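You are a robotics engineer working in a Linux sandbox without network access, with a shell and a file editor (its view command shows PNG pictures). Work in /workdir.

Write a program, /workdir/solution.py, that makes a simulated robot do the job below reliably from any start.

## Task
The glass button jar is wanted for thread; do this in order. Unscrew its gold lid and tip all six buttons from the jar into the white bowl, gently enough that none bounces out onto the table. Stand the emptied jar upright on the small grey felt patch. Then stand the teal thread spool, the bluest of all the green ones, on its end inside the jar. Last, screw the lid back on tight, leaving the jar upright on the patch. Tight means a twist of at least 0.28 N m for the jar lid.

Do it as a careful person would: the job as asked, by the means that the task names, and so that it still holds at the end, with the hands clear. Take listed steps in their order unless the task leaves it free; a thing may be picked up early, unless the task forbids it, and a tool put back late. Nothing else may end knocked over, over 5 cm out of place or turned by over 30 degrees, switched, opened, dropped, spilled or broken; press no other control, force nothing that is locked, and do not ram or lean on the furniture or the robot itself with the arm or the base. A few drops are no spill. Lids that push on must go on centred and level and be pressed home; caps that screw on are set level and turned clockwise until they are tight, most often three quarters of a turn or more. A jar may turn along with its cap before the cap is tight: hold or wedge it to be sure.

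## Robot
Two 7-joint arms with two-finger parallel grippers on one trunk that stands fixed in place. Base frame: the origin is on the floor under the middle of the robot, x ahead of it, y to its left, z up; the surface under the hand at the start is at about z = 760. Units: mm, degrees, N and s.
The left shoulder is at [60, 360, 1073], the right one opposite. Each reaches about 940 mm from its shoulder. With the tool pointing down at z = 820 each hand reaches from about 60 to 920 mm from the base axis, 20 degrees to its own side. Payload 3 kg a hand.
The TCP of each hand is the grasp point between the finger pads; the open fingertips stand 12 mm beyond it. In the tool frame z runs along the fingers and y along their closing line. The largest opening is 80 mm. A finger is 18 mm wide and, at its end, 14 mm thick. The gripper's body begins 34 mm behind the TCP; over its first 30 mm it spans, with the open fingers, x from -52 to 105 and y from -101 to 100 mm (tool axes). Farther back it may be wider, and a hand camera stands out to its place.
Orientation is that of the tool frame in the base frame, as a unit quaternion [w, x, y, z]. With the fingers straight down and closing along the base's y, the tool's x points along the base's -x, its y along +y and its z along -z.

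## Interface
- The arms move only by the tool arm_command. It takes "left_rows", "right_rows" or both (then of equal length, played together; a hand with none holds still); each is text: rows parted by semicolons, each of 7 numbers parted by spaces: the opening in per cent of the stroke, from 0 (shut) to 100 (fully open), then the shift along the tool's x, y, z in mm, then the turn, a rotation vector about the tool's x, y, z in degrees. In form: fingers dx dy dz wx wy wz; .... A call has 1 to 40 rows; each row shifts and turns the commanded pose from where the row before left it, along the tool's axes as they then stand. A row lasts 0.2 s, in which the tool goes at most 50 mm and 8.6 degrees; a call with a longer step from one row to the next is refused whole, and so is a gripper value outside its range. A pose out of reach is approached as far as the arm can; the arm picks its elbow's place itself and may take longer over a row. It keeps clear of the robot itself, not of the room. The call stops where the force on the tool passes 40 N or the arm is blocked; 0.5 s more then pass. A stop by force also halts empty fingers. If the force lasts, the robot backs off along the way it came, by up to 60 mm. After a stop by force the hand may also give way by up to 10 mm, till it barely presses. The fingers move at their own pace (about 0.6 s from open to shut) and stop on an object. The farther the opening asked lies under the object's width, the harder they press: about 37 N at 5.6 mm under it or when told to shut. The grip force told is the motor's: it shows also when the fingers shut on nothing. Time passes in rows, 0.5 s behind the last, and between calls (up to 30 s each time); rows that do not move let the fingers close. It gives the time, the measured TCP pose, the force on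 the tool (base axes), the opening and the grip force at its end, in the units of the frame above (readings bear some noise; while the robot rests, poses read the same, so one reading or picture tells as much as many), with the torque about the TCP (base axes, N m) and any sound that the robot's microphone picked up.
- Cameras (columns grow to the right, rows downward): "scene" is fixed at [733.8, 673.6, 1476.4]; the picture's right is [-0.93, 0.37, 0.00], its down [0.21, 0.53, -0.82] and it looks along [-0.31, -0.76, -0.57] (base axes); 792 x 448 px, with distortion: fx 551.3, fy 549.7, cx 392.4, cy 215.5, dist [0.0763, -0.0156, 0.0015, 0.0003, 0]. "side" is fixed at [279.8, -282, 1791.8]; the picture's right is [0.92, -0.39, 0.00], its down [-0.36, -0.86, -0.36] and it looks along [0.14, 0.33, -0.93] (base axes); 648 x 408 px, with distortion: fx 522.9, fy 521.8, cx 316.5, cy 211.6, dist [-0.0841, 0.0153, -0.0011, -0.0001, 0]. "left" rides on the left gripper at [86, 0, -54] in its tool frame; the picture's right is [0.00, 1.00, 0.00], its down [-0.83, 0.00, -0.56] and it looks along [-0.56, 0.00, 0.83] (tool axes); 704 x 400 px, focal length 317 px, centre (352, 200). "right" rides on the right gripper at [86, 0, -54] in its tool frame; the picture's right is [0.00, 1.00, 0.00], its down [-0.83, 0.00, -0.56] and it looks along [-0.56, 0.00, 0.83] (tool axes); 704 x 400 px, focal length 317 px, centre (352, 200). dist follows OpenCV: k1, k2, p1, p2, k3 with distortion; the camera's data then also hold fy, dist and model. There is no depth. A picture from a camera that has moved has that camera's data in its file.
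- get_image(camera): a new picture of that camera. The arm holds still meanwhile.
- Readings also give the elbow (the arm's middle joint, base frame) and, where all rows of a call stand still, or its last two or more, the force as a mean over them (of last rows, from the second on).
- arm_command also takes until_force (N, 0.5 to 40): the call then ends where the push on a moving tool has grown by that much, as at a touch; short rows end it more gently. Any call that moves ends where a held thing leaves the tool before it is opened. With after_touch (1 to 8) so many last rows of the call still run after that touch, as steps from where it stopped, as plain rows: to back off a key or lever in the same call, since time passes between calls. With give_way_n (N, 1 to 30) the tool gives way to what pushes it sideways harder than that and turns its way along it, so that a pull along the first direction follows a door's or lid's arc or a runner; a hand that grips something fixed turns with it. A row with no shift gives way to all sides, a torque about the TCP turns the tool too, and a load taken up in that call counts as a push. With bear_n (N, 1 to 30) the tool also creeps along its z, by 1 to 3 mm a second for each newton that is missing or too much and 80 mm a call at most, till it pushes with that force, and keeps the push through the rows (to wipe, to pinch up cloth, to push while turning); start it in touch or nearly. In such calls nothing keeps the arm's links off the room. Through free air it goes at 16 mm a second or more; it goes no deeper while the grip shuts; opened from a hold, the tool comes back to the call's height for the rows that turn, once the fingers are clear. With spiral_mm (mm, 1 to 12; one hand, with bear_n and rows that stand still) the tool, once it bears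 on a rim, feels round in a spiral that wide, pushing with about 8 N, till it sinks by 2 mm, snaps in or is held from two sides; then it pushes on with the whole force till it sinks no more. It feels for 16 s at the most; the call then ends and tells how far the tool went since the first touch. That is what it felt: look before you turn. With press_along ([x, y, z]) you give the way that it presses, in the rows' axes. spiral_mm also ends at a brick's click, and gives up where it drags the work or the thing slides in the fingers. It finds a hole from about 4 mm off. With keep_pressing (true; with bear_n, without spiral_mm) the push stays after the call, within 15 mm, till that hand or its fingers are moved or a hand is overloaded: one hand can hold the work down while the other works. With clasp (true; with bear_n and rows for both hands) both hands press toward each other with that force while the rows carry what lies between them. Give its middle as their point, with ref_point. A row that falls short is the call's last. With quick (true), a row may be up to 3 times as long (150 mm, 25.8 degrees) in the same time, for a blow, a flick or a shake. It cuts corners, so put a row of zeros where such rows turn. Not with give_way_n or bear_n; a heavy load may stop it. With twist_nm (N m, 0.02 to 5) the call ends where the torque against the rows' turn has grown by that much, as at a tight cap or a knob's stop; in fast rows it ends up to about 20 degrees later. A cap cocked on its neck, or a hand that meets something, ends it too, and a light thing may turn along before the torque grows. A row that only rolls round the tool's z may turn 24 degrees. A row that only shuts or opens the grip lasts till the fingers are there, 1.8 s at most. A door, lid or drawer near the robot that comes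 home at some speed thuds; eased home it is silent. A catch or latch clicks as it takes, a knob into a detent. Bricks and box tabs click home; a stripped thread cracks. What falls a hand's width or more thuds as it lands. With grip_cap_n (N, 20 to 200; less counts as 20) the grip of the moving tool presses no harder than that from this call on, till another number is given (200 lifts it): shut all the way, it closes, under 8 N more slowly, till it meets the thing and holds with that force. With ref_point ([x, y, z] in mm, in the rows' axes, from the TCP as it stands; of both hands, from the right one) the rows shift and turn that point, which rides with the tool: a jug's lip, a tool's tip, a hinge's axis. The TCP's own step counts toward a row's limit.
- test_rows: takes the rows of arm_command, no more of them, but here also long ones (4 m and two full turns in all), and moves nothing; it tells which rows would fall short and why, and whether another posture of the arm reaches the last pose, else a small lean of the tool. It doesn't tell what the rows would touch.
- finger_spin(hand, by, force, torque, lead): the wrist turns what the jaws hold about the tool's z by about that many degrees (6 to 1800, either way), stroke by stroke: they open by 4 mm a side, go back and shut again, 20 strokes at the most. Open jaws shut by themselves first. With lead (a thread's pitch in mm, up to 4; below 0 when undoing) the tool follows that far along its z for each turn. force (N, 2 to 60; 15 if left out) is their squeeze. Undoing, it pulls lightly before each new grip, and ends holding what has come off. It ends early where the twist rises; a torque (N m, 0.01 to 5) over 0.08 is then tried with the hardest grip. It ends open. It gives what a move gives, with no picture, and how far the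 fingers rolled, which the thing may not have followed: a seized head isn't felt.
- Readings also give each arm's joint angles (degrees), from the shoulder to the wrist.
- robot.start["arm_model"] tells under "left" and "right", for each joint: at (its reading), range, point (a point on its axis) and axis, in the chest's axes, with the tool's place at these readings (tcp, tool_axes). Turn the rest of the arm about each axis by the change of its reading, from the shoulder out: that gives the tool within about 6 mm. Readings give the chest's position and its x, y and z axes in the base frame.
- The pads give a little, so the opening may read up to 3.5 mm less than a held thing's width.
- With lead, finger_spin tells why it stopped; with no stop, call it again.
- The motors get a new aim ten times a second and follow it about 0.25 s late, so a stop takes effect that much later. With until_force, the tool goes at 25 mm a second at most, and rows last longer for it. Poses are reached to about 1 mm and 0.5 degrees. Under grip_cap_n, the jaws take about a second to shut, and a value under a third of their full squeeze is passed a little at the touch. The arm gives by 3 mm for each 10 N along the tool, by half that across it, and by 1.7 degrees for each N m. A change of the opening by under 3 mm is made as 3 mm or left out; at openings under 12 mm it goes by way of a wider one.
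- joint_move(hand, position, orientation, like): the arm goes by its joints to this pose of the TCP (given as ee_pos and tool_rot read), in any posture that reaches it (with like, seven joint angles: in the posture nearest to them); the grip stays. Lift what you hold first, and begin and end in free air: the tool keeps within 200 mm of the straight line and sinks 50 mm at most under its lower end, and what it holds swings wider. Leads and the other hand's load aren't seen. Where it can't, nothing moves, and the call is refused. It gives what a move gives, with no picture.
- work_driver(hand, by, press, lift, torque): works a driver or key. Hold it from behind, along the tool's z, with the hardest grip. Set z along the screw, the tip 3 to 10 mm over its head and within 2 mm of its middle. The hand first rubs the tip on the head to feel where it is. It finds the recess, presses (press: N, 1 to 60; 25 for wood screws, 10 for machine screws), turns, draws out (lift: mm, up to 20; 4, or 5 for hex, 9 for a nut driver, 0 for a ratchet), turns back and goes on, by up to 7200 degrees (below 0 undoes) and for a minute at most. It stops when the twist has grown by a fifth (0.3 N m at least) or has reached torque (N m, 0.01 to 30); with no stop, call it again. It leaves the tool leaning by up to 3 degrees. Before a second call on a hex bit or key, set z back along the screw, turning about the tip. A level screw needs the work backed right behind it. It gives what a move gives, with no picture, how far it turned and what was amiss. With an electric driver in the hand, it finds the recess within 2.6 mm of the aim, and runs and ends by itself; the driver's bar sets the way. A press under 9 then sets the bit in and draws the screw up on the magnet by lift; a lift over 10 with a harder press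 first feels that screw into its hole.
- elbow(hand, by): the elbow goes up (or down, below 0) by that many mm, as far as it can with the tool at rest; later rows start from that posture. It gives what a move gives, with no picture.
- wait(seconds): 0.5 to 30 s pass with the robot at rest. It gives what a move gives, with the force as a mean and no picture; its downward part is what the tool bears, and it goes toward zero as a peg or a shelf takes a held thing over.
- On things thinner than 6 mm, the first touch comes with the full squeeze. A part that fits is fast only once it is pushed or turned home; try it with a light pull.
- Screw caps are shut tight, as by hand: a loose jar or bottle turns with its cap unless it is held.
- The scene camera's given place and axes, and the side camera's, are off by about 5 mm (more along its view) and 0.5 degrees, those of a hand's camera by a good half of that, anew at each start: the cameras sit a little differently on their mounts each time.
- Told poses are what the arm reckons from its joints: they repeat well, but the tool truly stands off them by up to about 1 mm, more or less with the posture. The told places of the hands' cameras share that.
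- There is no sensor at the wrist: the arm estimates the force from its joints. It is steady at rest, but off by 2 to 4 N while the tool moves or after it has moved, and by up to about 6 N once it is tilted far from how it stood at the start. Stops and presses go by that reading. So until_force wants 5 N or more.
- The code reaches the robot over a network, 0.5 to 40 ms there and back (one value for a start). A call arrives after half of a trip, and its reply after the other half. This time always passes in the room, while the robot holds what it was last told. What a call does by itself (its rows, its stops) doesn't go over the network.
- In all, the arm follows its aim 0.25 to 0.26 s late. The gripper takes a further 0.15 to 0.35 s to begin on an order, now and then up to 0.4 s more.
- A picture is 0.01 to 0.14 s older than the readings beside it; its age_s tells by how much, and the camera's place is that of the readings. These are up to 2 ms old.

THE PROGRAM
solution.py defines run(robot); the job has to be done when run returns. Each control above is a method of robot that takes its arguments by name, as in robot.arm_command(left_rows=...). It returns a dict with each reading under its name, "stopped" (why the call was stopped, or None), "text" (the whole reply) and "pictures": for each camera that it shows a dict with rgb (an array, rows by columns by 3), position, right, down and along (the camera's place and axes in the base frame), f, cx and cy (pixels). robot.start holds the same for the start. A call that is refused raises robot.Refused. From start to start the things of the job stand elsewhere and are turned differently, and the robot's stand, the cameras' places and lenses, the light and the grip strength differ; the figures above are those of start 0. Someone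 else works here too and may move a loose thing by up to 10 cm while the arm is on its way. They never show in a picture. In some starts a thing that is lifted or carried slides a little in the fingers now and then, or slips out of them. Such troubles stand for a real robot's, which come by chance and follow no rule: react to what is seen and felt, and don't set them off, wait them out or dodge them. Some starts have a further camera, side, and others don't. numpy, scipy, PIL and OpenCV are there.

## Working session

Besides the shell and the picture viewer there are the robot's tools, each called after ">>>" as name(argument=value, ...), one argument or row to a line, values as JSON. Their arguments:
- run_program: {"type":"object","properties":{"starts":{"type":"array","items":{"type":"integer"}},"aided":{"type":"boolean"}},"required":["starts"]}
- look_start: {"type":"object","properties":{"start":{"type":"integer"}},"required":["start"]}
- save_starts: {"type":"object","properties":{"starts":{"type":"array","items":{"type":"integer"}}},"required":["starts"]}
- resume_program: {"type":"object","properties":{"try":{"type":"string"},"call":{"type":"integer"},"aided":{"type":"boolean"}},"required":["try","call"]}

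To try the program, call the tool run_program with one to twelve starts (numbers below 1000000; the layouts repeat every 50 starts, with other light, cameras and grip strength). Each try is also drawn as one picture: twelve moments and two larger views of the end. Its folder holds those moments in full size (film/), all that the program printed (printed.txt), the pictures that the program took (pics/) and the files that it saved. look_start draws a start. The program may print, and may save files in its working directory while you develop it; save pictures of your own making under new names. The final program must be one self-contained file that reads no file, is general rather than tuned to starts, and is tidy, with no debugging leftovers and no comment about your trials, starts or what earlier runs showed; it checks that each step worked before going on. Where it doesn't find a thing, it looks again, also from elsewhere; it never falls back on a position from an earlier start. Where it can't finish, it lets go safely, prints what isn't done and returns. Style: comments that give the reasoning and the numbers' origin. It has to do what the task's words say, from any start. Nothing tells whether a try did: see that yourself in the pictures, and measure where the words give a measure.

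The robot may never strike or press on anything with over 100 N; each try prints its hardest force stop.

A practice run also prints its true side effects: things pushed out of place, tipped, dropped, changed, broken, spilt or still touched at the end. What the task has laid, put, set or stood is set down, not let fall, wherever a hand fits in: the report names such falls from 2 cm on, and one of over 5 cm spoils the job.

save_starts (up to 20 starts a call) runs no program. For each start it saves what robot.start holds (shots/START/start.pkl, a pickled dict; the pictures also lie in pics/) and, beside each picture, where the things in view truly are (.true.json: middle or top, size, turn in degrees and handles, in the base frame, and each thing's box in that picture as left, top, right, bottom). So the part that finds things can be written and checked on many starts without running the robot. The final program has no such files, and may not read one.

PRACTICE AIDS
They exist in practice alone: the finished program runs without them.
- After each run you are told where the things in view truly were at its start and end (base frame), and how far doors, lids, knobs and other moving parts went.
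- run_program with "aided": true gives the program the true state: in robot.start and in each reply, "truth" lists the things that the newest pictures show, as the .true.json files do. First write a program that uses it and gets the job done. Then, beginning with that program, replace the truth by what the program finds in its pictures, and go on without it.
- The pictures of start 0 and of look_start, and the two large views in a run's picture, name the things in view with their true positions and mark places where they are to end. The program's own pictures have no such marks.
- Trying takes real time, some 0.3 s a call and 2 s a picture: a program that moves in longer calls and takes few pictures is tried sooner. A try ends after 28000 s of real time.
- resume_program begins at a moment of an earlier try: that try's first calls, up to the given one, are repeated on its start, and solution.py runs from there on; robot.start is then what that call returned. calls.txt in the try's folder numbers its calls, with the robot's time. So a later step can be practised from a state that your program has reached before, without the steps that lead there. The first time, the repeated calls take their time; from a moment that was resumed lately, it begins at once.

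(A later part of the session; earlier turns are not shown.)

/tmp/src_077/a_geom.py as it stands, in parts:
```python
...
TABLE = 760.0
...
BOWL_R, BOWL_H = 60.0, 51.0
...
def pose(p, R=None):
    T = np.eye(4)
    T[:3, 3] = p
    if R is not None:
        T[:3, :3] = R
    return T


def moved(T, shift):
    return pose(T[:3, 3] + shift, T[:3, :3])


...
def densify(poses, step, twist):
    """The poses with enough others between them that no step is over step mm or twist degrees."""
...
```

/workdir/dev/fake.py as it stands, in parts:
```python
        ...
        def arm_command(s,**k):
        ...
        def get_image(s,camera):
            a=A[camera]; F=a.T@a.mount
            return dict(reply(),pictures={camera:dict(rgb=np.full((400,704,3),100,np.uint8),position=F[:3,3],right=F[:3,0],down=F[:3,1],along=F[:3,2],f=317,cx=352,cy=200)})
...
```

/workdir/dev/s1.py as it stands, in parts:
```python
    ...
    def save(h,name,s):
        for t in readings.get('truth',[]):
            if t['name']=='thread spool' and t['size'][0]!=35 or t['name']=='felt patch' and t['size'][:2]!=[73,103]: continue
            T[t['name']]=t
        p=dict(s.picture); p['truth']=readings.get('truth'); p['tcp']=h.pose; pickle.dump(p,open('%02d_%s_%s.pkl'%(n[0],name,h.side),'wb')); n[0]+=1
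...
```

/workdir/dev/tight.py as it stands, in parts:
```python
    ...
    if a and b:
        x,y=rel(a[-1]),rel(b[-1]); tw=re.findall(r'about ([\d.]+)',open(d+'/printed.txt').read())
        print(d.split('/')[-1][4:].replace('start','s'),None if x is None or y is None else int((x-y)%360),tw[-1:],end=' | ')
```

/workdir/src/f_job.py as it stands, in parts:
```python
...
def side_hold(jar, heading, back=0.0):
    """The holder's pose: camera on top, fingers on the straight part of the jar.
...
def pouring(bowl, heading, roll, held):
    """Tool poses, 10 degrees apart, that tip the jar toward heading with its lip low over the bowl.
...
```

```bash
cd /workdir && sed -n 1080,1230p src/f_job.py; cat mk; cat lg
```

```text
    def screw_down(self, top):
        """Turn the lid clockwise until it is tight, and give the greatest twist that was felt.

        The hands feel the twist with opposite signs; their mean is good to about 0.1 N m. It grows
        by 0.02 N m a degree, and from 0.7 on the fingers slip, so the aim is 0.6.
        """
        worker, holder = self.worker, self.holder
        heading, (start, end) = self.hold.heading, self.hold.ends
        lowest, best, unloaded = self.jar[2] + LID_TOP, 0.0, []

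        def reading():
            return (worker.read("moment")[2] - holder.read("moment")[2]) / 2

        for _ in range(720 // (start - end)):
            worker.go(top_hold(top, heading + 180 + start), twist=8, step=8)
            top = self.grip_lid(top)
            unloaded.append(reading())
            sink = max(PITCH * (end - start) / 360, lowest - top[2])
            worker.follow(stroke(top, heading, start, end, sink)[1:], twist=5, twist_nm=0.3)
            angle, beyond = (heading_of(worker.aim[:3, 1]) - 90 - heading) % 360 - 180, 0
            # From the first resistance on, go by small steps and read the twist after each.
            while True:
                twist = reading() - np.median(unloaded)
                best = max(best, twist)
                tight = best > 0.6 or beyond > 14
                if tight or angle < end + 1:
                    break
                step = min(np.interp(twist, (0.1, 0.2, 0.5), (8, 4, 1.5)), angle - end)
                angle -= step
                beyond += step * (best > 1.5 * TIGHT)
                worker.follow([top_hold(top + sink * Z, heading + 180 + angle)])
            top = top + sink * Z
            worker.fingers(70)
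            worker.go(*stroke(top, heading, angle, start), twist=8)   # from here it can also rise as it came
            if tight:
                break
        return best

    def leave_jar(self):
        """See that the closed jar stands on the felt. The lid hides the spool, so after a slip it comes off again."""
        if self.jolted and self.capped:
            self.open_jar()
            self.let_go()
        if not self.tight:
            self.close_jar()
        self.jar_to_felt()

    # ---- when something goes wrong

    def free_worker(self):
        worker = self.worker
        if worker.loaded:
            if worker.cargo == "jar":
                self.stand_here(worker)
            elif worker.cargo == "spool" or not self.on_neck():
                worker.shift(40 * Z, step=10)
                self.put_aside(worker, self.free_spots(worker.pose[:3, 3], 72))
        if worker.cargo:
            worker.fingers(80)
        if worker.pose[2, 3] < TABLE + 170:
            worker.shift(70 * Z)

    def on_neck(self):
        """Whether the lid in the worker's fingers is down on the jar."""
        top = (self.worker.pose @ self.worker.held)[:3, 3]
        return apart(top, self.jar) < 10 and top[2] < self.jar[2] + LID_TOP + 8

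    def free_holder(self):
        holder = self.holder
        lifted = holder.loaded and self.hold is None
        if lifted and not self.carry_jar(holder, self.free_spots(holder.pose[:3, 3], JAR_R + 20)):
            self.stand_here(holder)
        if lifted or holder.pose[2, 3] < TABLE + 100:
            self.release_jar()
        elif holder.cargo:
            holder.fingers(80)

    def stand_here(self, hand):
        below = at_height((hand.pose @ hand.held)[:3, 3], TABLE + FELT_H)
        self.set_down(hand, upright(hand.held, hand.pose[:3, :3], below))

    def let_go(self):
        """Put down whatever is still held and bring both hands clear."""
        self.jolted |= any(hand.cargo == "jar" and not hand.loaded for hand in (self.left, self.right))
        acts = [self.free_worker, self.free_holder, lambda: self.rest(self.worker), lambda: self.rest(self.holder)]
        for _ in range(4):   # one arm may have been in the other's way
            if all([self.attempt("letting go", act) for act in acts]):
                break
        self.worker, self.holder = self.left, self.right

    def attempt(self, name, step):
        try:
            step()
            return True
        # The last three are how a fit fails on a picture that shows nothing of use.
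        except (Trouble, self.worker.robot.Refused, ValueError, IndexError, cv2.error) as trouble:
            print(f"While {name}: {trouble}")
            return False

    def persist(self, name, step):
        """Try a step until it works, each time anew with empty hands. Tells whether it did."""
        for _ in range(8):
            if self.attempt(name, step):
                return True
            self.let_go()
            if self.left.cargo or self.right.cargo:
                break
        return False


def run(robot):
    job = Job(robot)
    steps = [("finding the things", job.survey), ("unscrewing the lid", job.open_jar),
             ("tipping the buttons into the bowl", job.pour), ("standing the emptied jar on the felt", job.check_empty),
             ("standing the spool in the jar", job.spool_to_jar), ("screwing the lid on", job.close_jar),
             ("leaving the jar on the felt", job.leave_jar)]
    for number, (name, step) in enumerate(steps):
        if not job.persist(name, step):
            print("Not done:", ", ".join(name for name, _ in steps[number:]))
            return
    job.let_go()
    print("Finished, but " + " and ".join(job.flaws) if job.flaws else "Done.")
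#!/bin/bash
# ./mk            final program;  ./mk d  with debug wrapper;  ./mk d STATEFILE STEP [extra.py]  resume
cd /workdir
python3 - "$@" <<'P'
import sys,glob
s='\n\n'.join(open(f).read().rstrip('\n')+'\n' for f in sorted(glob.glob('src/*.py')))
a=sys.argv[1:]
if a:
    s+=open('dev/dbg.py').read()
    if len(a)>2: s+='\nRESUME=(%r,%r)\n'%('/workdir/'+a[1],a[2])
    if len(a)>3: s+=open(a[3]).read()
    if len(a)==2: s+=open(a[1]).read()
open('solution.py','w').write(s)
compile(s,'solution.py','exec')
P
python3 -m pyflakes solution.py 2>/dev/null | grep -v "imported but\|redefinition" ; wc -l solution.py
#!/bin/bash
# ./lg RUN FROMCALL TOCALL [extra grep -v pattern]
awk -v a=${2:-0} -v b=${3:-9999} '$1+0>=a && $1+0<=b' /workdir/runs/$1*/log.txt | grep -v "\.rank\|_travel\|  rest \|${4:-fit_outline}" | sed 's/  */ /g; s/ -> None//; s/ arr//g; s/\.00//g; s/\[ /[/g; s/ \]/]/g; s/z\[0 0 100\]//g' | cut -c1-150
```

```bash
cd /workdir && grep -H "left the tool\|slid in\|slipped" runs/*/printed.txt | sed 's/runs\///; s/\/printed.txt//; s/the commanded pose is now the measured one//; s/the held thing left the tool;/LEFT/; s/stopped in //; s/While //' | cut -c1-150 | grep -v "^0[0-3]" | head -80; ls runs | grep -c start; ls dev
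```

```text
040_start68:tipping the buttons into the bowl: the right hand was stopped: row 5 (right hand): LEFT 
040_start68:standing the spool in the jar: the spool slipped
040_start69:standing the spool in the jar: the left arm was stopped: stopped (left hand): LEFT 
040_start69:leaving the jar on the felt: the left hand was stopped: row 6 (left hand): LEFT 
044_start56:<run_path>.Trouble: the right hand was stopped: row 4 (right hand): LEFT 
047_start50:standing the spool in the jar: the left hand was stopped: row 6 (left hand): LEFT 
047_start72:standing the spool in the jar: the left hand was stopped: row 6 (left hand): LEFT 
047_start72:standing the spool in the jar: the left hand was stopped: row 6 (left hand): LEFT 
047_start72:standing the spool in the jar: the left hand was stopped: row 6 (left hand): LEFT 
049_start65:standing the spool in the jar: the left arm was stopped: stopped (left hand): LEFT 
050_start74:standing the spool in the jar: the left hand was stopped: row 6 (left hand): LEFT 
050_start74:standing the spool in the jar: the left arm was stopped: stopped (left hand): LEFT 
050_start84:standing the spool in the jar: the left arm was stopped: stopped (left hand): LEFT 
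050_start84:standing the spool in the jar: the jar slid in the fingers
052_start101:standing the spool in the jar: the left hand was stopped: row 6 (left hand): LEFT 
052_start101:standing the spool in the jar: the left hand was stopped: row 6 (left hand): LEFT 
052_start104:standing the spool in the jar: the left hand was stopped: row 6 (left hand): LEFT 
056_start103:tipping the buttons into the bowl: the jar slid in the fingers
056_start106:tipping the buttons into the bowl: the jar slid in the fingers
056_start113:tipping the buttons into the bowl: the right hand was stopped: row 2 (right hand): LEFT 
060_start125:tipping the buttons into the bowl: the jar slid in the fingers
060_start125:screwing the lid on: the left arm was stopped: stopped (left hand): LEFT 
061_start127:tipping the buttons into the bowl: the jar slipped
061_start135:standing the spool in the jar: the left hand was stopped: row 6 (left hand): LEFT 
061_start139:standing the spool in the jar: the left hand was stopped: row 5 (left hand): LEFT 
062_start133:tipping the buttons into the bowl: the jar slid in the fingers
063_start137:tipping the buttons into the bowl: the jar slid in the fingers
063_start137:standing the spool in the jar: the left hand was stopped: row 5 (left hand): LEFT 
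063_start137:standing the spool in the jar: the left hand was stopped: row 6 (left hand): LEFT 
063_start151:standing the spool in the jar: the left arm was stopped: stopped (left hand): LEFT 
063_start151:screwing the lid on: the jar slid in the fingers
063_start154:standing the spool in the jar: the left hand was stopped: row 6 (left hand): LEFT 
063_start155:tipping the buttons into the bowl: the right hand was stopped: row 2 (right hand): LEFT 
063_start155:letting go: the jar slipped out
069_start159:standing the spool in the jar: the left hand was stopped: row 5 (left hand): LEFT 
069_start159:standing the spool in the jar: the spool slipped
069_start163:tipping the buttons into the bowl: the right hand was stopped: row 2 (right hand): LEFT 
069_start164:standing the spool in the jar: the left arm was stopped: stopped (left hand): LEFT 
069_start164:standing the spool in the jar: the left arm was stopped: stopped (left hand): LEFT 
069_start166:standing the spool in the jar: the left arm was stopped: stopped (left hand): LEFT 
069_start166:standing the spool in the jar: the left hand was stopped: row 5 (left hand): LEFT 
069_start167:tipping the buttons into the bowl: the jar slid in the fingers
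069_start167:letting go: the right hand was stopped: row 1 (right hand): LEFT 
070_start169:screwing the lid on: the left hand was stopped: row 9 (left hand): LEFT 
070_start169:screwing the lid on: the left hand was stopped: row 3 (left hand): LEFT 
070_start177:tipping the buttons into the bowl: the jar slid in the fingers
070_start177:tipping the buttons into the bowl: the right hand was stopped: row 7 (right hand): LEFT 
071_start184:standing the spool in the jar: the left hand was stopped: row 5 (left hand): LEFT 
071_start185:tipping the buttons into the bowl: the jar slid in the fingers
071_start189:standing the emptied jar on the felt: the left hand was stopped: row 7 (left hand): LEFT 
076_start183:leaving the jar on the felt: the right arm was stopped: stopped (right hand): LEFT 
080_start46:standing the spool in the jar: the left hand was stopped: row 5 (left hand): LEFT 
080_start47:tipping the buttons into the bowl: the jar slid in the fingers
082_start308:tipping the buttons into the bowl: the right hand was stopped: row 16 (right hand): LEFT 
082_start311:tipping the buttons into the bowl: the right hand was stopped: row 28 (right hand): LEFT 
243
b_empty.py
b_felt.py
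b_inhand.py
b_shift.py
b_spool.py
b_stir.py
btn.py
clutter5.pk
crop_at.py
dbg.py
ed.py
fake.py
gaps.py
hc.py
k.py
kin0.py
kin1.py
ld.py
lib0.py
mk_felt.py
mont.py
moved.py
pics0.pkl
pm.py
s1.py
solution_080.py
sp_hist.py
st.py
summ.py
tight.py
tilt.py
top.py
vis0.py
vt.py
x1.py
x2.py
x3.py
x4.py
x5.py
x6.py
x7.py
x8.py
x_carry.py
x_flip.py
x_jolt.py
x_short.py
x_topple.py
x_wait.py
xv.py
```

```bash
cd /workdir && cp solution.py dev/solution_082.py && cat > solution.py <<'E'
def show(r, tag):
    print(tag, {k: r[k] for k in ("t","right_ee_pos","right_tool_rot","right_force","right_moment","right_opening","right_grip_force","stopped") if k in r})
    print("   ", r.get("text","")[:700].replace("\n"," | "))
    for o in r.get("truth") or []:
        if o.get("name") in ("button jar","damping bowl","button"): print("   ", {k:v for k,v in o.items() if k!='box'})
def run(robot):
    show(robot.start,"start")
    for c in ("right","scene"):
        show(robot.get_image(camera=c),c)
    show(robot.wait(seconds=1),"wait")
    show(robot.get_image(camera="right"),"later")
E
cat dev/dbg.py | head -120
```

```text
# ======== development wrapper (not part of the final program)
import pickle, time, functools, traceback, sys, os
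np.set_printoptions(precision=1, suppress=True, linewidth=200)
_real_run = run; J0 = Job
RESUME = None
EXTRA = None
def run(robot):
    logf = open('log.txt', 'w'); posef = open('poses.txt', 'w'); S = dict(n=0, calls=0, depth=0, t=0.0, truth={}, job=None, stack=[])
    def log(*a):
        print('%4d %6.1f' % (S['calls'], S['t']), '  ' * S['depth'] + ' '.join(str(x) for x in a), file=logf, flush=True)
    globals()['LOG'] = log; globals()['DBG'] = S
    def take_truth(r):
        for t in r.get('truth') or []:
            if t['name'] == 'thread spool' and t['size'][0] != 35 or t['name'] == 'felt patch' and t['size'][:2] != [73, 103]: continue
            S['truth'][t['name']] = t
    take_truth(robot.start)
    class P:
        Refused = robot.Refused
        start = robot.start
        def __getattr__(s, k):
            f = getattr(robot, k)
            def g(**kw):
                S['calls'] += 1
                if k == 'joint_move' and S['job'] is not None:
                    h = getattr(S['job'], kw['hand']); qs = np.linspace(h.q, np.radians(kw['like']), 12)
                    a, ra = h.arm.balls(qs); b, rb = h.other.arm.balls(h.other.q)
                    G = np.linalg.norm(a[:, :, None] - b, axis=-1) - ra[:, None] - rb
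                    i = np.unravel_index(G.argmin(), G.shape); S['jm'] = 'gap %.0f (start %.0f end %.0f) links %d %d' % (G.min(), G[0].min(), G[-1].min(), LINK[i[1]], LINK[i[2]])
                    jm = (kw['hand'], h.q, np.radians(kw['like']), h.other.q)
                    S.setdefault('jms', []).append([jm, False]); pickle.dump(S['jms'], open('jms.pk', 'wb'))
                try: r = f(**kw)
                except robot.Refused as e:
                    S['calls'] -= 1; log('REFUSED', k, str(e)[:200], S.get('jm'))
                    if k == 'joint_move' and S.get('jms'): S['jms'].pop(); pickle.dump(S['jms'], open('jms.pk', 'wb'))
                    raise
                S['t'] = r.get('t', S['t']); S['last'] = r
                if 'left_ee_pos' in r and k != 'test_rows': print(S['calls'], k[:5], *[f"{h[0].upper()} {r[h + '_ee_pos']} o{r[h + '_opening']} F{r[h + '_force']} M{r[h + '_moment']} q{[round(x) for x in r[h + '_joint angles']]}".replace(', ', ',') for h in ('left', 'right')], file=posef, flush=True)
                if k == 'get_image': take_truth(r)
                if k == 'test_rows':
                    if 'fall short' in r['text']: log('test_rows:', r['text'][:160].replace('\n', ' '))
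                elif r.get('stopped'): log('STOP', k, str(r['stopped'])[:150], 'F', r['left_force'], r['right_force'])
                for line in r['text'].split('\n'):
                    if k != 'test_rows' and any(w in line for w in ('sound', 'heard', 'out of reach', 'thud', 'click')): log('TEXT', line[:160])
                return r
            return g
    def short(v):
        if isinstance(v, np.ndarray):
            if v.shape == (4, 4): return 'T%s z%s' % (v[:3, 3], (v[:3, 2] * 100).round().astype(int))
            return str(v) if v.size < 8 else 'arr'
        if isinstance(v, Hand): return v.side
        if isinstance(v, (float, np.floating)): return '%.2f' % v
        if isinstance(v, (list, tuple)): return '[%d]' % len(v) if len(v) > 3 else '(' + ','.join(short(x) for x in v) + ')'
        if isinstance(v, (int, str, bool, np.integer, np.bool_)) or v is None: return str(v)
        return '.'
    def err(name, p):
        t = S['truth'].get(name)
        return '' if t is None or p is None else 'err %s' % (np.array(p[:2]) - t['centre'][:2])
    def trace(owner, name, brief=False):
        f = getattr(owner, name) if not isinstance(owner, dict) else owner[name]
        @functools.wraps(f)
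        def g(*a, **k):
            if owner is J0: S['job'] = a[0]
            who = (a[0].side + '.') if owner is Hand else ''
            args = ' '.join(short(x) for x in a[1:])
            if not brief: log(who + name, args); S['depth'] += 1; S['stack'].append(name)
            if owner is J0 and not S['stack'][:-1] and name != 'let_go' and not brief:
                j = a[0]; rb = j.left.robot; j.left.robot = j.right.robot = None; sh = j.__dict__.pop('shot', None)
                pics = j.left.readings.pop('pictures', None)
                try: pickle.dump(state_of(j), open('state_%d_%s.st' % (S['calls'], name), 'wb'))
                finally: j.left.robot = j.right.robot = rb; j.shot = sh
            t0 = time.process_time()
            try: r = f(*a, **k)
            except Trouble as e:
                log('!!', name, e); raise
            finally:
                if not brief: S['depth'] -= 1; S['stack'].pop()
            dt = time.process_time() - t0
            extra = ''
            if name in ('see_jar', 'see_bowl', 'see_felt', 'see_lid', 'see_spool'):
                j = a[0]; key = name[4:]; p = getattr(j, key); p = p[:3, 3] if p.ndim == 2 else p
                extra = '%s %s' % (p, err(dict(jar='button jar', bowl='damping bowl', felt='felt patch', lid='jar lid', spool='thread spool')[key], p))
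            if name == 'calibrate': extra = short(a[1].correction)
            if name == 'fingers': extra = 'opening %.1f' % a[0].read('opening')
            if name == 'feel': extra = short(a[0].pose)
            if brief or r is not None or extra: log((who + name + ' ' + args) if brief else '<' + name, '->', short(r), extra, 'cpu %.1f' % dt if dt > 1 and brief else '')
            return r
        if isinstance(owner, dict): owner[name] = g
        else: setattr(owner, name, g)
    def state_of(j):
        d = {k: tuple(v._replace(holder=None)) if isinstance(v, Hold) else v for k, v in j.__dict__.items() if k not in ('left', 'right', 'world', 'robot', 'worker', 'holder')}
        hands = {h.side: {k: v for k, v in h.__dict__.items() if k not in ('robot', 'other', 'world', 'readings', 'arm')} for h in (j.left, j.right)}
        return d, hands, j.world.__dict__, dict(arm_model=robot.start.get('arm_model'), **{'chest position': robot.start.get('chest position')})
    for name, f in list(Job.__dict__.items()):
        if callable(f) and name not in QUIET and not name.startswith('__'): trace(Job, name, name in BRIEF)
    for name in ('rank', 'fingers', 'feel', 'try_travel'): trace(Hand, name, True)
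    for name in GLOBALS:
        if name in globals(): trace(globals(), name, True)
    shoot = Hand.shoot
    def shoot2(h):
        s = shoot(h); r = S['last']; p = dict(r['pictures'][h.side])
        p.update(truth=r.get('truth'), tcp=h.pose, other=h.other.pose, other_opening=float(h.other.read('opening')), gains=h.gains, corr=np.eye(4) if h.correction is None else h.correction, opening=float(h.read('opening')), margin=4 if h.correction is None else 2, held=h.held, other_held=h.other.held)
        name = '%03d_%s_%s.pkl' % (S['calls'], [x for x in S['stack'] if x not in ('locate',)][-1] if S['stack'] else 'x', h.side)
        pickle.dump(p, open(name, 'wb')); log('shot', name); return s
    Hand.shoot = shoot2
    proxy = P()
    try:
        if RESUME:
            d, hands, world, start = pickle.load(open(RESUME[0], 'rb'))
            S['calls'] = int(os.path.basename(RESUME[0]).split('_')[1])
            first = pickle.load(open('/workdir/dev/pics0.pkl', 'rb'))
            P.start = dict(robot.start, **{k: v for k, v in start.items() if v is not None}, pictures=first)
            robot.start.update({k: v for k, v in start.items() if v is not None})
            job = Job(proxy); job.__dict__.update(d); job.world.__dict__.update(world); job.hold = job.hold and Hold(*job.hold)
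            for h in (job.left, job.right): h.__dict__.update(hands[h.side])
            if EXTRA: return EXTRA(job, proxy)
            work(job, proxy, RESUME[1])
        else: _real_run(proxy)
    except Exception:
```

>>> resume_program(
  try="082_start311",
  call=216,
  aided=true,
)

```text
start 311: the program ran to its end; ended at 337 s after 4 calls; force stops 0; side effects: button jar tipped; damping bowl tipped; damping bowl was pushed out of place; picture: runs/083_start311/film.png
truly, at the start (base frame, mm): button jar middle [206.0, -6.0, 809.0], turned 170.0 degrees; damping bowl middle [327.0, -196.0, 786.0], turned 15.0 degrees; button middle [192.0, -4.0, 766.0], turned 170.0 degrees; button middle [211.0, -19.0, 766.0], turned -150.0 degrees; button middle [215.0, 5.0, 766.0], turned -110.0 degrees; button middle [197.0, -17.0, 769.0], turned -70.0 degrees; button middle [220.0, -8.0, 769.0], turned -30.0 degrees; button middle [201.0, 7.0, 769.0], turned 10.0 degrees; felt patch middle [396.0, 453.0, 761.0], turned 163.0 degrees; thread spool middle [708.0, 139.0, 778.0], turned 31.0 degrees; snap press lever middle [712.0, -210.0, 1070.0], turned to -0.0 degrees (shut 0.0, open 32.0); handwheel middle [655.0, 581.0, 975.0], turned to -0.0 degrees (shut 0.0, open 360.0); bobbin winder shaft middle [645.0, 640.0, 1039.0], turned to 0.0 degrees (shut 0.0, open 360.0); stitch length dial middle [594.0, 651.0, 978.0], turned to -20.0 degrees (shut -60.0, open 60.0); bobbin winder lever middle [637.0, 692.0, 1043.0], slid to 0.0 (shut 0.0, open 20.0); press ram middle [772.0, -210.0, 922.0], slid to -0.0 (shut 0.0, open 39.0)
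truly, at the end (base frame, mm): button jar middle [279.0, -157.0, 809.0], turned -109.0 degrees; damping bowl middle [311.0, -181.0, 797.0], turned 23.0 degrees; button middle [269.0, -157.0, 789.0], turned -84.0 degrees; button middle [292.0, -174.0, 787.0], turned -144.0 degrees; button middle [284.0, -174.0, 784.0], turned 176.0 degrees; button middle [269.0, -147.0, 787.0], turned 179.0 degrees; button middle [290.0, -154.0, 786.0], turned 140.0 degrees; felt patch middle [396.0, 453.0, 761.0], turned 163.0 degrees; thread spool middle [708.0, 139.0, 778.0], turned 31.0 degrees; tailors chalk middle [502.0, -269.0, 763.0], turned -70.0 degrees; jar lid middle [389.0, 155.0, 767.0], turned -120.0 degrees; tape dispenser middle [620.0, -280.0, 787.0], turned -8.0 degrees; snap fastener middle [641.0, -143.0, 766.0], turned -90.0 degrees; snap fastener middle [648.0, -101.0, 766.0], turned -90.0 degrees; sticky tape roll middle [642.0, -283.0, 805.0], turned -8.0 degrees; snap tray middle [660.0, -125.0, 767.0], turned -94.0 degrees
truly, parts that move: snap press lever turns from 0 (shut) to 32 (open) degrees: -0 at the start, -0 to -0 on the way, -0 at the end; handwheel turns from 0 (shut) to 360 (open) degrees: -0 at the start, -0 to -0 on the way, -0 at the end; bobbin winder shaft turns from 0 (shut) to 360 (open) degrees: 0 at the start, 0 to 0 on the way, 0 at the end; stitch length dial turns from -60 (shut) to 60 (open) degrees: -20 at the start, -20 to -20 on the way, -20 at the end; bobbin winder lever slides from 0 (shut) to 20 (open) mm: 0 at the start, 0 to 0 on the way, 0 at the end; press ram slides from 0 (shut) to 39 (open) mm: -0 at the start, -0 to -0 on the way, -0 at the end; stitch pattern dial turns from -60 (shut) to 60 (open) degrees: -60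 at the start, -60 to -60 on the way, -60 at the end; power switch slides from 0 (shut) to 22 (open) mm: 0 at the start, 0 to 0 on the way, 0 at the end
one}
    t: 337.4 | left_ee_pos: [300.0, 500.0, 1150.1] | left_tool_rot: [-0.212, -0.168, 0.962, -0.037] | left_force: [-0.6, 0.3, 0.8] | left_mean force: [-0.6, 0.29, 0.77] | left_moment: [-0.08, -0.12, 0.04] | left_opening: 79.2 | left_grip_force: 0.1 | left_joint angles: [-14.9, -34.7, -10.1, 137.0, -6.8, 102.2, -2.1] | left_elbow: [-53.0, 344.9, 1378.9] | right_ee_pos: [311.0, -159.0, 880.9] | right_tool_rot: [-0.012, 0.803, -0.401, -0.441] | right_force: [-0.3, 0.7, 0.7] | right_mean force: [-0.44, 0.77, 0.65] | right_moment: [0.15, -0.09, 0.18] | right_opening: 0.0 | right_grip_force: 26.6 | right_joint angles: [39.8, 6.0, -20.0, 147.7, 39.6, 73.2, -136.0] | right_elbow: [163.1, -310.9, 1379.1] | chest position: [0.1, -0.2, 1073.1]
    {'name': 'button jar', 'centre': [279.0, -157.0, 809.0], 'size': [64.0, 64.0, 98.0], 'yaw': -109.0, 'tilt': 103, 'foot_top_z': [759.0, 859.0]}
    {'name': 'damping bowl', 'centre': [311.0, -181.0, 797.0], 'size': [120.0, 117.0, 51.0], 'yaw': 23.0, 'tilt': 39, 'foot_top_z': [725.0, 868.0]}
    {'name': 'button', 'centre': [269.0, -157.0, 789.0], 'size': [22.0, 21.0, 4.0], 'yaw': -84.0, 'tilt': 160, 'foot_top_z': [782.0, 796.0]}
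    {'name': 'button', 'centre': [284.0, -174.0, 784.0], 'size': [22.0, 21.0, 4.0], 'yaw': 176.0, 'tilt': 165, 'foot_top_z': [778.0, 789.0]}
    {'name': 'button', 'centre': [269.0, -147.0, 787.0], 'size': [22.0, 21.0, 4.0], 'yaw': 179.0, 'tilt': 160, 'foot_top_z': [780.0, 794.0]}
    {'name': 'button', 'centre': [290.0, -154.0, 786.0], 'size': [22.0, 21.0, 4.0], 'yaw': 140.0, 'tilt': 153, 'foot_top_z': [778.0, 794.0]}
later {'stopped': None}
    taken
    {'name': 'button jar', 'centre': [279.0, -157.0, 809.0], 'size': [64.0, 64.0, 98.0], 'yaw': -109.0, 'tilt': 103, 'foot_top_z': [759.0, 859.0]}
    {'name': 'damping bowl', 'centre': [311.0, -181.0, 797.0], 'size': [120.0, 117.0, 51.0], 'yaw': 23.0, 'tilt': 39, 'foot_top_z': [725.0, 868.0]}
    {'name': 'button', 'centre': [269.0, -157.0, 789.0], 'size': [22.0, 21.0, 4.0], 'yaw': -84.0, 'tilt': 160, 'foot_top_z': [782.0, 796.0]}
    {'name': 'button', 'centre': [284.0, -174.0, 784.0], 'size': [22.0, 21.0, 4.0], 'yaw': 176.0, 'tilt': 165, 'foot_top_z': [778.0, 789.0]}
    {'name': 'button', 'centre': [269.0, -147.0, 787.0], 'size': [22.0, 21.0, 4.0], 'yaw': 179.0, 'tilt': 160, 'foot_top_z': [780.0, 794.0]}
    {'name': 'button', 'centre': [290.0, -154.0, 786.0], 'size': [22.0, 21.0, 4.0], 'yaw': 140.0, 'tilt': 153, 'foot_top_z': [778.0, 794.0]}
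```

>>> resume_program(
  try="082_start308",
  call=122,
  aided=true,
)

```text
start 308: the program ran to its end; ended at 187 s after 4 calls; force stops 0; side effects: button jar is still touched; picture: runs/084_start308/film.png
truly, at the start (base frame, mm): button jar middle [466.0, 87.0, 809.0], turned 123.0 degrees; damping bowl middle [372.0, -220.0, 786.0], turned 168.0 degrees; button middle [480.0, 88.0, 766.0], turned -157.0 degrees; button middle [452.0, 86.0, 769.0], turned -117.0 degrees; button middle [474.0, 75.0, 769.0], turned -77.0 degrees; button middle [472.0, 99.0, 769.0], turned -37.0 degrees; felt patch middle [416.0, 345.0, 761.0], turned -1.0 degrees; thread spool middle [808.0, 139.0, 778.0], turned 31.0 degrees; snap press lever middle [812.0, -210.0, 1070.0], turned to -0.0 degrees (shut 0.0, open 32.0); handwheel middle [755.0, 581.0, 975.0], turned to -0.0 degrees (shut 0.0, open 360.0); moss green thread spool middle [618.0, 278.0, 775.0], turned 34.0 degrees; lint roller middle [669.0, 396.0, 785.0], turned 1.0 degrees; jar lid middle [466.0, 87.0, 854.0], turned 123.0 degrees; forest green thread spool middle [646.0, 295.0, 775.0], turned 33.0 degrees; bobbin winder shaft middle [745.0, 640.0, 1039.0], turned to 0.0 degrees (shut 0.0, open 360.0); press ram middle [872.0, -210.0, 922.0], slid to -0.0 (shut 0.0, open 39.0)
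truly, at the end (base frame, mm): button jar middle [354.0, -55.0, 809.0], turned 43.0 degrees; damping bowl middle [372.0, -220.0, 786.0], turned 168.0 degrees; button middle [362.0, -46.0, 766.0], turned 47.0 degrees; button middle [356.0, -69.0, 766.0], turned 124.0 degrees; button middle [342.0, -66.0, 769.0], turned -150.0 degrees; button middle [363.0, -61.0, 770.0], turned -114.0 degrees; felt patch middle [416.0, 345.0, 761.0], turned -1.0 degrees; thread spool middle [808.0, 139.0, 778.0], turned 31.0 degrees; tailors chalk middle [602.0, -269.0, 763.0], turned -70.0 degrees; jar lid middle [525.0, 235.0, 767.0], turned -168.0 degrees; taped bottle green thread spool middle [659.0, 116.0, 777.0], turned 34.0 degrees; leaf green thread spool middle [690.0, 69.0, 777.0], turned 33.0 degrees; taped bottle green thread spool middle [686.0, 136.0, 777.0], turned 34.0 degrees; forest green thread spool middle [651.0, 194.0, 775.0], turned 33.0 degrees; snap fastener middle [748.0, -101.0, 766.0], turned -90.0 degrees; snap fastener middle [741.0, -143.0, 766.0], turned -90.0 degrees
truly, parts that move: snap press lever turns from 0 (shut) to 32 (open) degrees: -0 at the start, -0 to -0 on the way, -0 at the end; handwheel turns from 0 (shut) to 360 (open) degrees: -0 at the start, -0 to -0 on the way, -0 at the end; bobbin winder shaft turns from 0 (shut) to 360 (open) degrees: 0 at the start, 0 to 0 on the way, 0 at the end; press ram slides from 0 (shut) to 39 (open) mm: -0 at the start, -0 to -0 on the way, -0 at the end; lint roller drum turns from 0 (shut) to 360 (open) degrees: 0 at the start, 0 to 0 on the way, 0 at the end; power switch slides from 0 (shut) to 22 (open) mm: 0 at the start, 0 to 0 on the way, 0 at the end; stitch pattern dial turns from -60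 (shut) to 60 (open) degrees: -60 at the start, -60 to -60 on the way, -60 at the end; stitch length dial turns from -60 (shut) to 60 (open) degrees: -20 at the start, -20 to -20 on the way, -20 at the end
_grip_force': 37.0, 'stopped': None}
    t: 187.1 | left_ee_pos: [299.9, 499.9, 1150.1] | left_tool_rot: [-0.212, -0.17, 0.962, -0.039] | left_force: [1.9, -2.8, -1.4] | left_mean force: [1.91, -2.78, -1.5] | left_moment: [0.18, 0.2, -0.21] | left_opening: 79.5 | left_grip_force: 0.1 | left_joint angles: [-15.2, -34.7, -10.0, 137.0, -6.6, 102.2, -2.1] | left_elbow: [-53.0, 343.9, 1379.0] | right_ee_pos: [352.4, -52.8, 853.4] | right_tool_rot: [0.32, 0.661, -0.372, 0.568] | right_force: [-1.9, -0.4, -0.8] | right_mean force: [-1.71, -0.37, -0.66] | right_moment: [0.21, 0.13, 0.14] | right_opening: 47.0 | right_grip_force: 37.0 | right_joint angles: [58.5, 36.6, 11.7, 118.9, -55.2, 101.8, -16.3] | right_elbow: [177.9, -135.1, 1278.1] | chest position: [-0.2, -0.1, 1073.2
    {'name': 'button jar', 'centre': [354.0, -55.0, 809.0], 'size': [64.0, 64.0, 98.0], 'yaw': 43.0, 'tilt': 1, 'foot_top_z': [760.0, 859.0]}
    {'name': 'damping bowl', 'centre': [372.0, -220.0, 786.0], 'size': [120.0, 117.0, 51.0], 'yaw': 168.0, 'tilt': 0, 'foot_top_z': [760.0, 811.0]}
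    {'name': 'button', 'centre': [362.0, -46.0, 766.0], 'size': [22.0, 21.0, 4.0], 'yaw': 47.0, 'tilt': 1, 'foot_top_z': [764.0, 768.0]}
    {'name': 'button', 'centre': [356.0, -69.0, 766.0], 'size': [22.0, 21.0, 4.0], 'yaw': 124.0, 'tilt': 1, 'foot_top_z': [764.0, 768.0]}
    {'name': 'button', 'centre': [342.0, -66.0, 769.0], 'size': [22.0, 21.0, 4.0], 'yaw': -150.0, 'tilt': 1, 'foot_top_z': [767.0, 771.0]}
    {'name': 'button', 'centre': [363.0, -61.0, 770.0], 'size': [22.0, 21.0, 4.0], 'yaw': -114.0, 'tilt': 1, 'foot_top_z': [768.0, 772.0]}
later {'stopped': None}
    taken
    {'name': 'button jar', 'centre': [354.0, -55.0, 809.0], 'size': [64.0, 64.0, 98.0], 'yaw': 43.0, 'tilt': 1, 'foot_top_z': [760.0, 859.0]}
    {'name': 'damping bowl', 'centre': [372.0, -220.0, 786.0], 'size': [120.0, 117.0, 51.0], 'yaw': 168.0, 'tilt': 0, 'foot_top_z': [760.0, 811.0]}
    {'name': 'button', 'centre': [362.0, -46.0, 766.0], 'size': [22.0, 21.0, 4.0], 'yaw': 47.0, 'tilt': 1, 'foot_top_z': [764.0, 768.0]}
    {'name': 'button', 'centre': [356.0, -69.0, 766.0], 'size': [22.0, 21.0, 4.0], 'yaw': 124.0, 'tilt': 1, 'foot_top_z': [764.0, 768.0]}
    {'name': 'button', 'centre': [342.0, -66.0, 769.0], 'size': [22.0, 21.0, 4.0], 'yaw': -150.0, 'tilt': 1, 'foot_top_z': [767.0, 771.0]}
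    {'name': 'button', 'centre': [363.0, -61.0, 770.0], 'size': [22.0, 21.0, 4.0], 'yaw': -114.0, 'tilt': 1, 'foot_top_z': [768.0, 772.0]}
```

```bash
cd /workdir && head -c 2500 runs/083_start311/printed.txt; echo; echo; head -c 1500 runs/084_start308/printed.txt; ls runs/083_start311/pics runs/084_start308/pics; python3 - <<'E'
from PIL import Image
import glob
fs=sorted(glob.glob('runs/083_start311/pics/*right.png'))[-1:]+sorted(glob.glob('runs/083_start311/pics/*scene.png'))[-1:]+sorted(glob.glob('runs/084_start308/pics/*right.png'))[-1:]+sorted(glob.glob('runs/084_start308/pics/*scene.png'))[-1:]
im=Image.new('RGB',(1500,900))
for i,f in enumerate(fs): im.paste(Image.open(f),((i%2)*704,(i//2)*450))
im.save('/tmp/m.png')
E
```

```text
start {'t': 335.8, 'right_ee_pos': [311.0, -159.3, 880.8], 'right_tool_rot': [-0.011, 0.803, -0.4, -0.441], 'right_force': [-1.2, 0.6, -0.2], 'right_moment': [0.19, -0.04, 0.14], 'right_opening': 12.2, 'right_grip_force': 0.1, 'stopped': 'stopped in row 28 (right hand): the held thing left the tool; the commanded pose is now the measured one'}
    t: 335.8 | left_ee_pos: [300.0, 500.0, 1150.1] | left_tool_rot: [-0.212, -0.168, 0.962, -0.037] | left_force: [-0.6, 0.8, 0.5] | left_moment: [-0.18, -0.11, 0.07] | left_opening: 79.2 | left_grip_force: 0.0 | left_joint angles: [-14.9, -34.7, -10.1, 137.0, -6.8, 102.2, -2.1] | left_elbow: [-53.0, 344.9, 1378.9] | right_ee_pos: [311.0, -159.3, 880.8] | right_tool_rot: [-0.011, 0.803, -0.4, -0.441] | right_force: [-1.2, 0.6, -0.2] | right_moment: [0.19, -0.04, 0.14] | right_opening: 12.2 | right_grip_force: 0.1 | right_joint angles: [39.8, 6.0, -20.0, 147.7, 39.5, 73.3, -136.1] | right_elbow: [163.1, -310.9, 1379.1] | right joints allow a turn about the tool's z of: [250.0, -70.0] | chest position: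 [0.1, -0.2, 1073.1] | chest axes
    {'name': 'button jar', 'centre': [279.0, -158.0, 809.0], 'size': [64.0, 64.0, 98.0], 'yaw': -110.0, 'tilt': 103, 'foot_top_z': [759.0, 859.0]}
    {'name': 'damping bowl', 'centre': [311.0, -181.0, 797.0], 'size': [120.0, 117.0, 51.0], 'yaw': 23.0, 'tilt': 39, 'foot_top_z': [725.0, 868.0]}
    {'name': 'button', 'centre': [309.0, -201.0, 784.0], 'size': [22.0, 21.0, 4.0], 'yaw': -101.0, 'tilt': 141, 'foot_top_z': [773.0, 795.0]}
    {'name': 'button', 'centre': [269.0, -157.0, 789.0], 'size': [22.0, 21.0, 4.0], 'yaw': -84.0, 'tilt': 160, 'foot_top_z': [782.0, 796.0]}
    {'name': 'button', 'centre': [292.0, -175.0, 787.0], 'size': [22.0, 21.0, 4.0], 'yaw': -144.0, 'tilt': 165, 'foot_top_z': [781.0, 792.0]}
    {'name': 'button', 'centre': [284.0, -174.0, 784.0], 'size': [22.0, 21.0, 4.0], 'yaw': 176.0, 'tilt': 165, 'foot_top_z': [779.0, 789.0]}
    {'name': 'button', 'centre': [269.0, -147.0, 787.0], 'size': [22.0, 21.0, 4.0], 'yaw': 179.0, 'tilt': 160, 'foot_top_z': [780.0, 794.0]}
    {'name': 'button', 'centre': [290.0, -154.0, 786.0], 'size': [22.0, 21.0, 4.0], 'yaw': 140.0, 'tilt': 153, 'foot_top_z': [778.0, 794.0]}
right {'stopped': None}
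    taken
    {'name': 'button jar', 'centre': [279.0, -158.0, 809.0], 'size': [64.0, 64.0, 98.0], 'yaw': -110.0, 'tilt': 103, 'foot_top_z': [759.0, 859.0]}
    {'name': 'damping bowl', 'centre': [311.0, -181.0, 797.0], 'size': [120.0, 117.0, 5

start {'t': 185.5, 'right_ee_pos': [352.6, -52.7, 853.5], 'right_tool_rot': [0.32, 0.661, -0.37, 0.569], 'right_force': [-1.6, -1.1, -0.6], 'right_moment': [0.32, 0.18, 0.14], 'right_opening': 47.0, 'right_grip_force': 37.3, 'stopped': 'stopped in row 16 (right hand): the held thing left the tool; the commanded pose is now the measured one'}
    t: 185.5 | left_ee_pos: [299.9, 500.0, 1150.1] | left_tool_rot: [-0.212, -0.17, 0.962, -0.039] | left_force: [2.0, -2.7, -1.5] | left_moment: [0.19, 0.25, -0.21] | left_opening: 79.5 | left_grip_force: 0.1 | left_joint angles: [-15.2, -34.7, -10.0, 137.0, -6.6, 102.2, -2.2] | left_elbow: [-53.0, 343.9, 1379.0] | right_ee_pos: [352.6, -52.7, 853.5] | right_tool_rot: [0.32, 0.661, -0.37, 0.569] | right_force: [-1.6, -1.1, -0.6] | right_moment: [0.32, 0.18, 0.14] | right_opening: 47.0 | right_grip_force: 37.3 | right_joint angles: [58.5, 36.6, 11.7, 119.0, -55.3, 101.7, -16.3] | right_elbow: [177.9, -135.0, 1279.1] | right joints allow a turn about the tool's z of: [140.0, -200.0] | chest position: [-0.2, -0.1, 1073.2] | chest axes
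    {'name': 'button jar', 'centre': [355.0, -55.0, 809.0], 'size': [64.0, 64.0, 98.0], 'yaw': 43.0, 'tilt': 1, 'foot_top_z': [760.0, 859.0]}
    {'name': 'damping bowl', 'centre': [372.0, -220.0, 786.0], 'size': [120.0, 117.0, 51.0], 'yaw': 168.0, 'tilt': 0, 'foot_top_z': [760.0, 811.0]}
    {'name': 'button', 'centre': [356.0, -69.0, 766.0], 'size': [22.0, 21.0, 4.0], 'yaw': 124.0, 'tilt': 1, 'foot_top_z': [runs/083_start311/pics:
253_right.json
253_right.png
254_scene.json
254_scene.png
256_right.json
256_right.png

runs/084_start308/pics:
149_right.json
149_right.png
150_scene.json
150_scene.png
152_right.json
152_right.png
```

View /tmp/m.png

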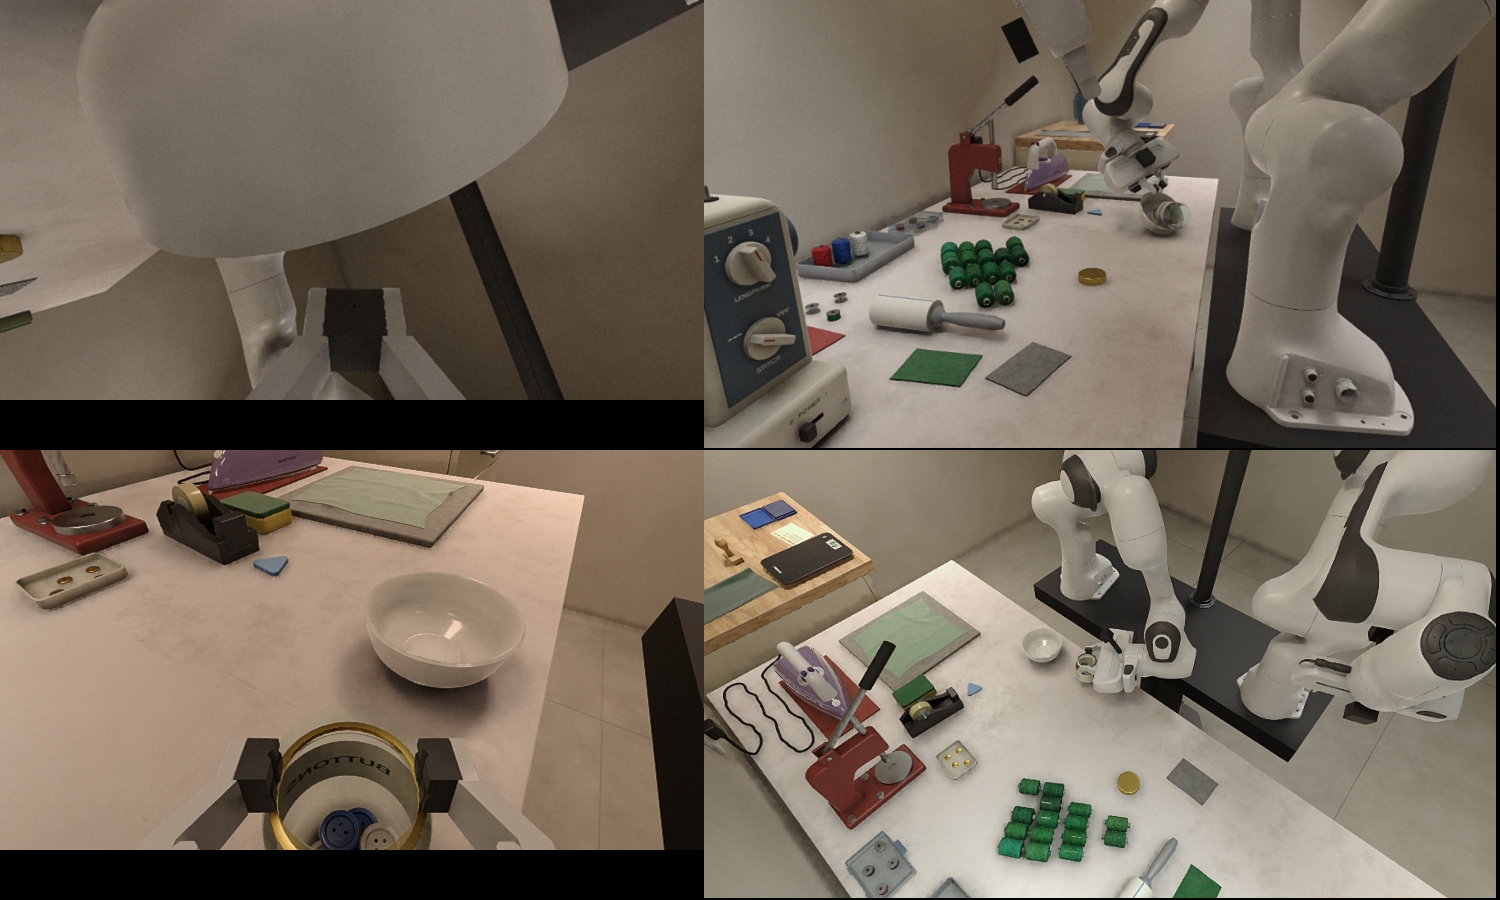

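```bash
cd /workdir && cp dev/solution_082.py solution.py && cat >> solution.py <<'E'

def run(robot):
    import pickle
    np.set_printoptions(precision=1, suppress=True, linewidth=200)
    r0=robot.start
    def P(r): return pose(np.array(r["right_ee_pos"]), Rotation.from_quat(np.roll(r["right_tool_rot"], -1)).as_matrix())
    T0=P(robot.wait(seconds=0.5))
    held=np.linalg.inv(side_hold(np.zeros(3),0))
    bowl=np.array((327,-196,TABLE+BOWL_H),float)
    best=min(((np.linalg.norm(pouring(bowl,h,ro,held)[9]-T0*1)*0+Rotation.from_matrix(pouring(bowl,h,ro,held)[9][:3,:3].T@T0[:3,:3]).magnitude(),h,ro) for h in range(-180,180,20) for ro in range(-75,76,25)))
    print(best); poses=pouring(bowl,best[1],best[2],held); print(poses[9][:3,3],T0[:3,3])
    poses=[moved(T,T0[:3,3]-poses[9][:3,3]) for T in poses]
    way=densify([T0,*poses[10:]],4.5,1.5)
    def rows(poses):
        steps = [np.linalg.inv(a) @ b for a, b in zip(poses, poses[1:])]
        return "; ".join(" ".join(f"{x:.3f}" for x in (0, *s[:3, 3], *Rotation.from_matrix(s[:3, :3]).as_rotvec(degrees=True))) for s in steps)
    for i in range(0,len(way)-1,3):
        r=robot.arm_command(right_rows=rows(way[i:i+4]))
        T=P(r); g=robot.get_image(camera="scene")
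        tr={o['name']:o for o in g['truth']}
        j=tr.get('button jar'); b=tr.get('damping bowl')
        print(i+3, T[:3,3], r['right_opening'], r['right_grip_force'], r['right_force'], r['stopped'], j and ((np.linalg.inv(T)@[*j['centre'],1])[:3], j['tilt']), b and (b['centre'],b['tilt']), r['right_joint angles'])
        if r['stopped']: break
E
```

```text
(no output)
```

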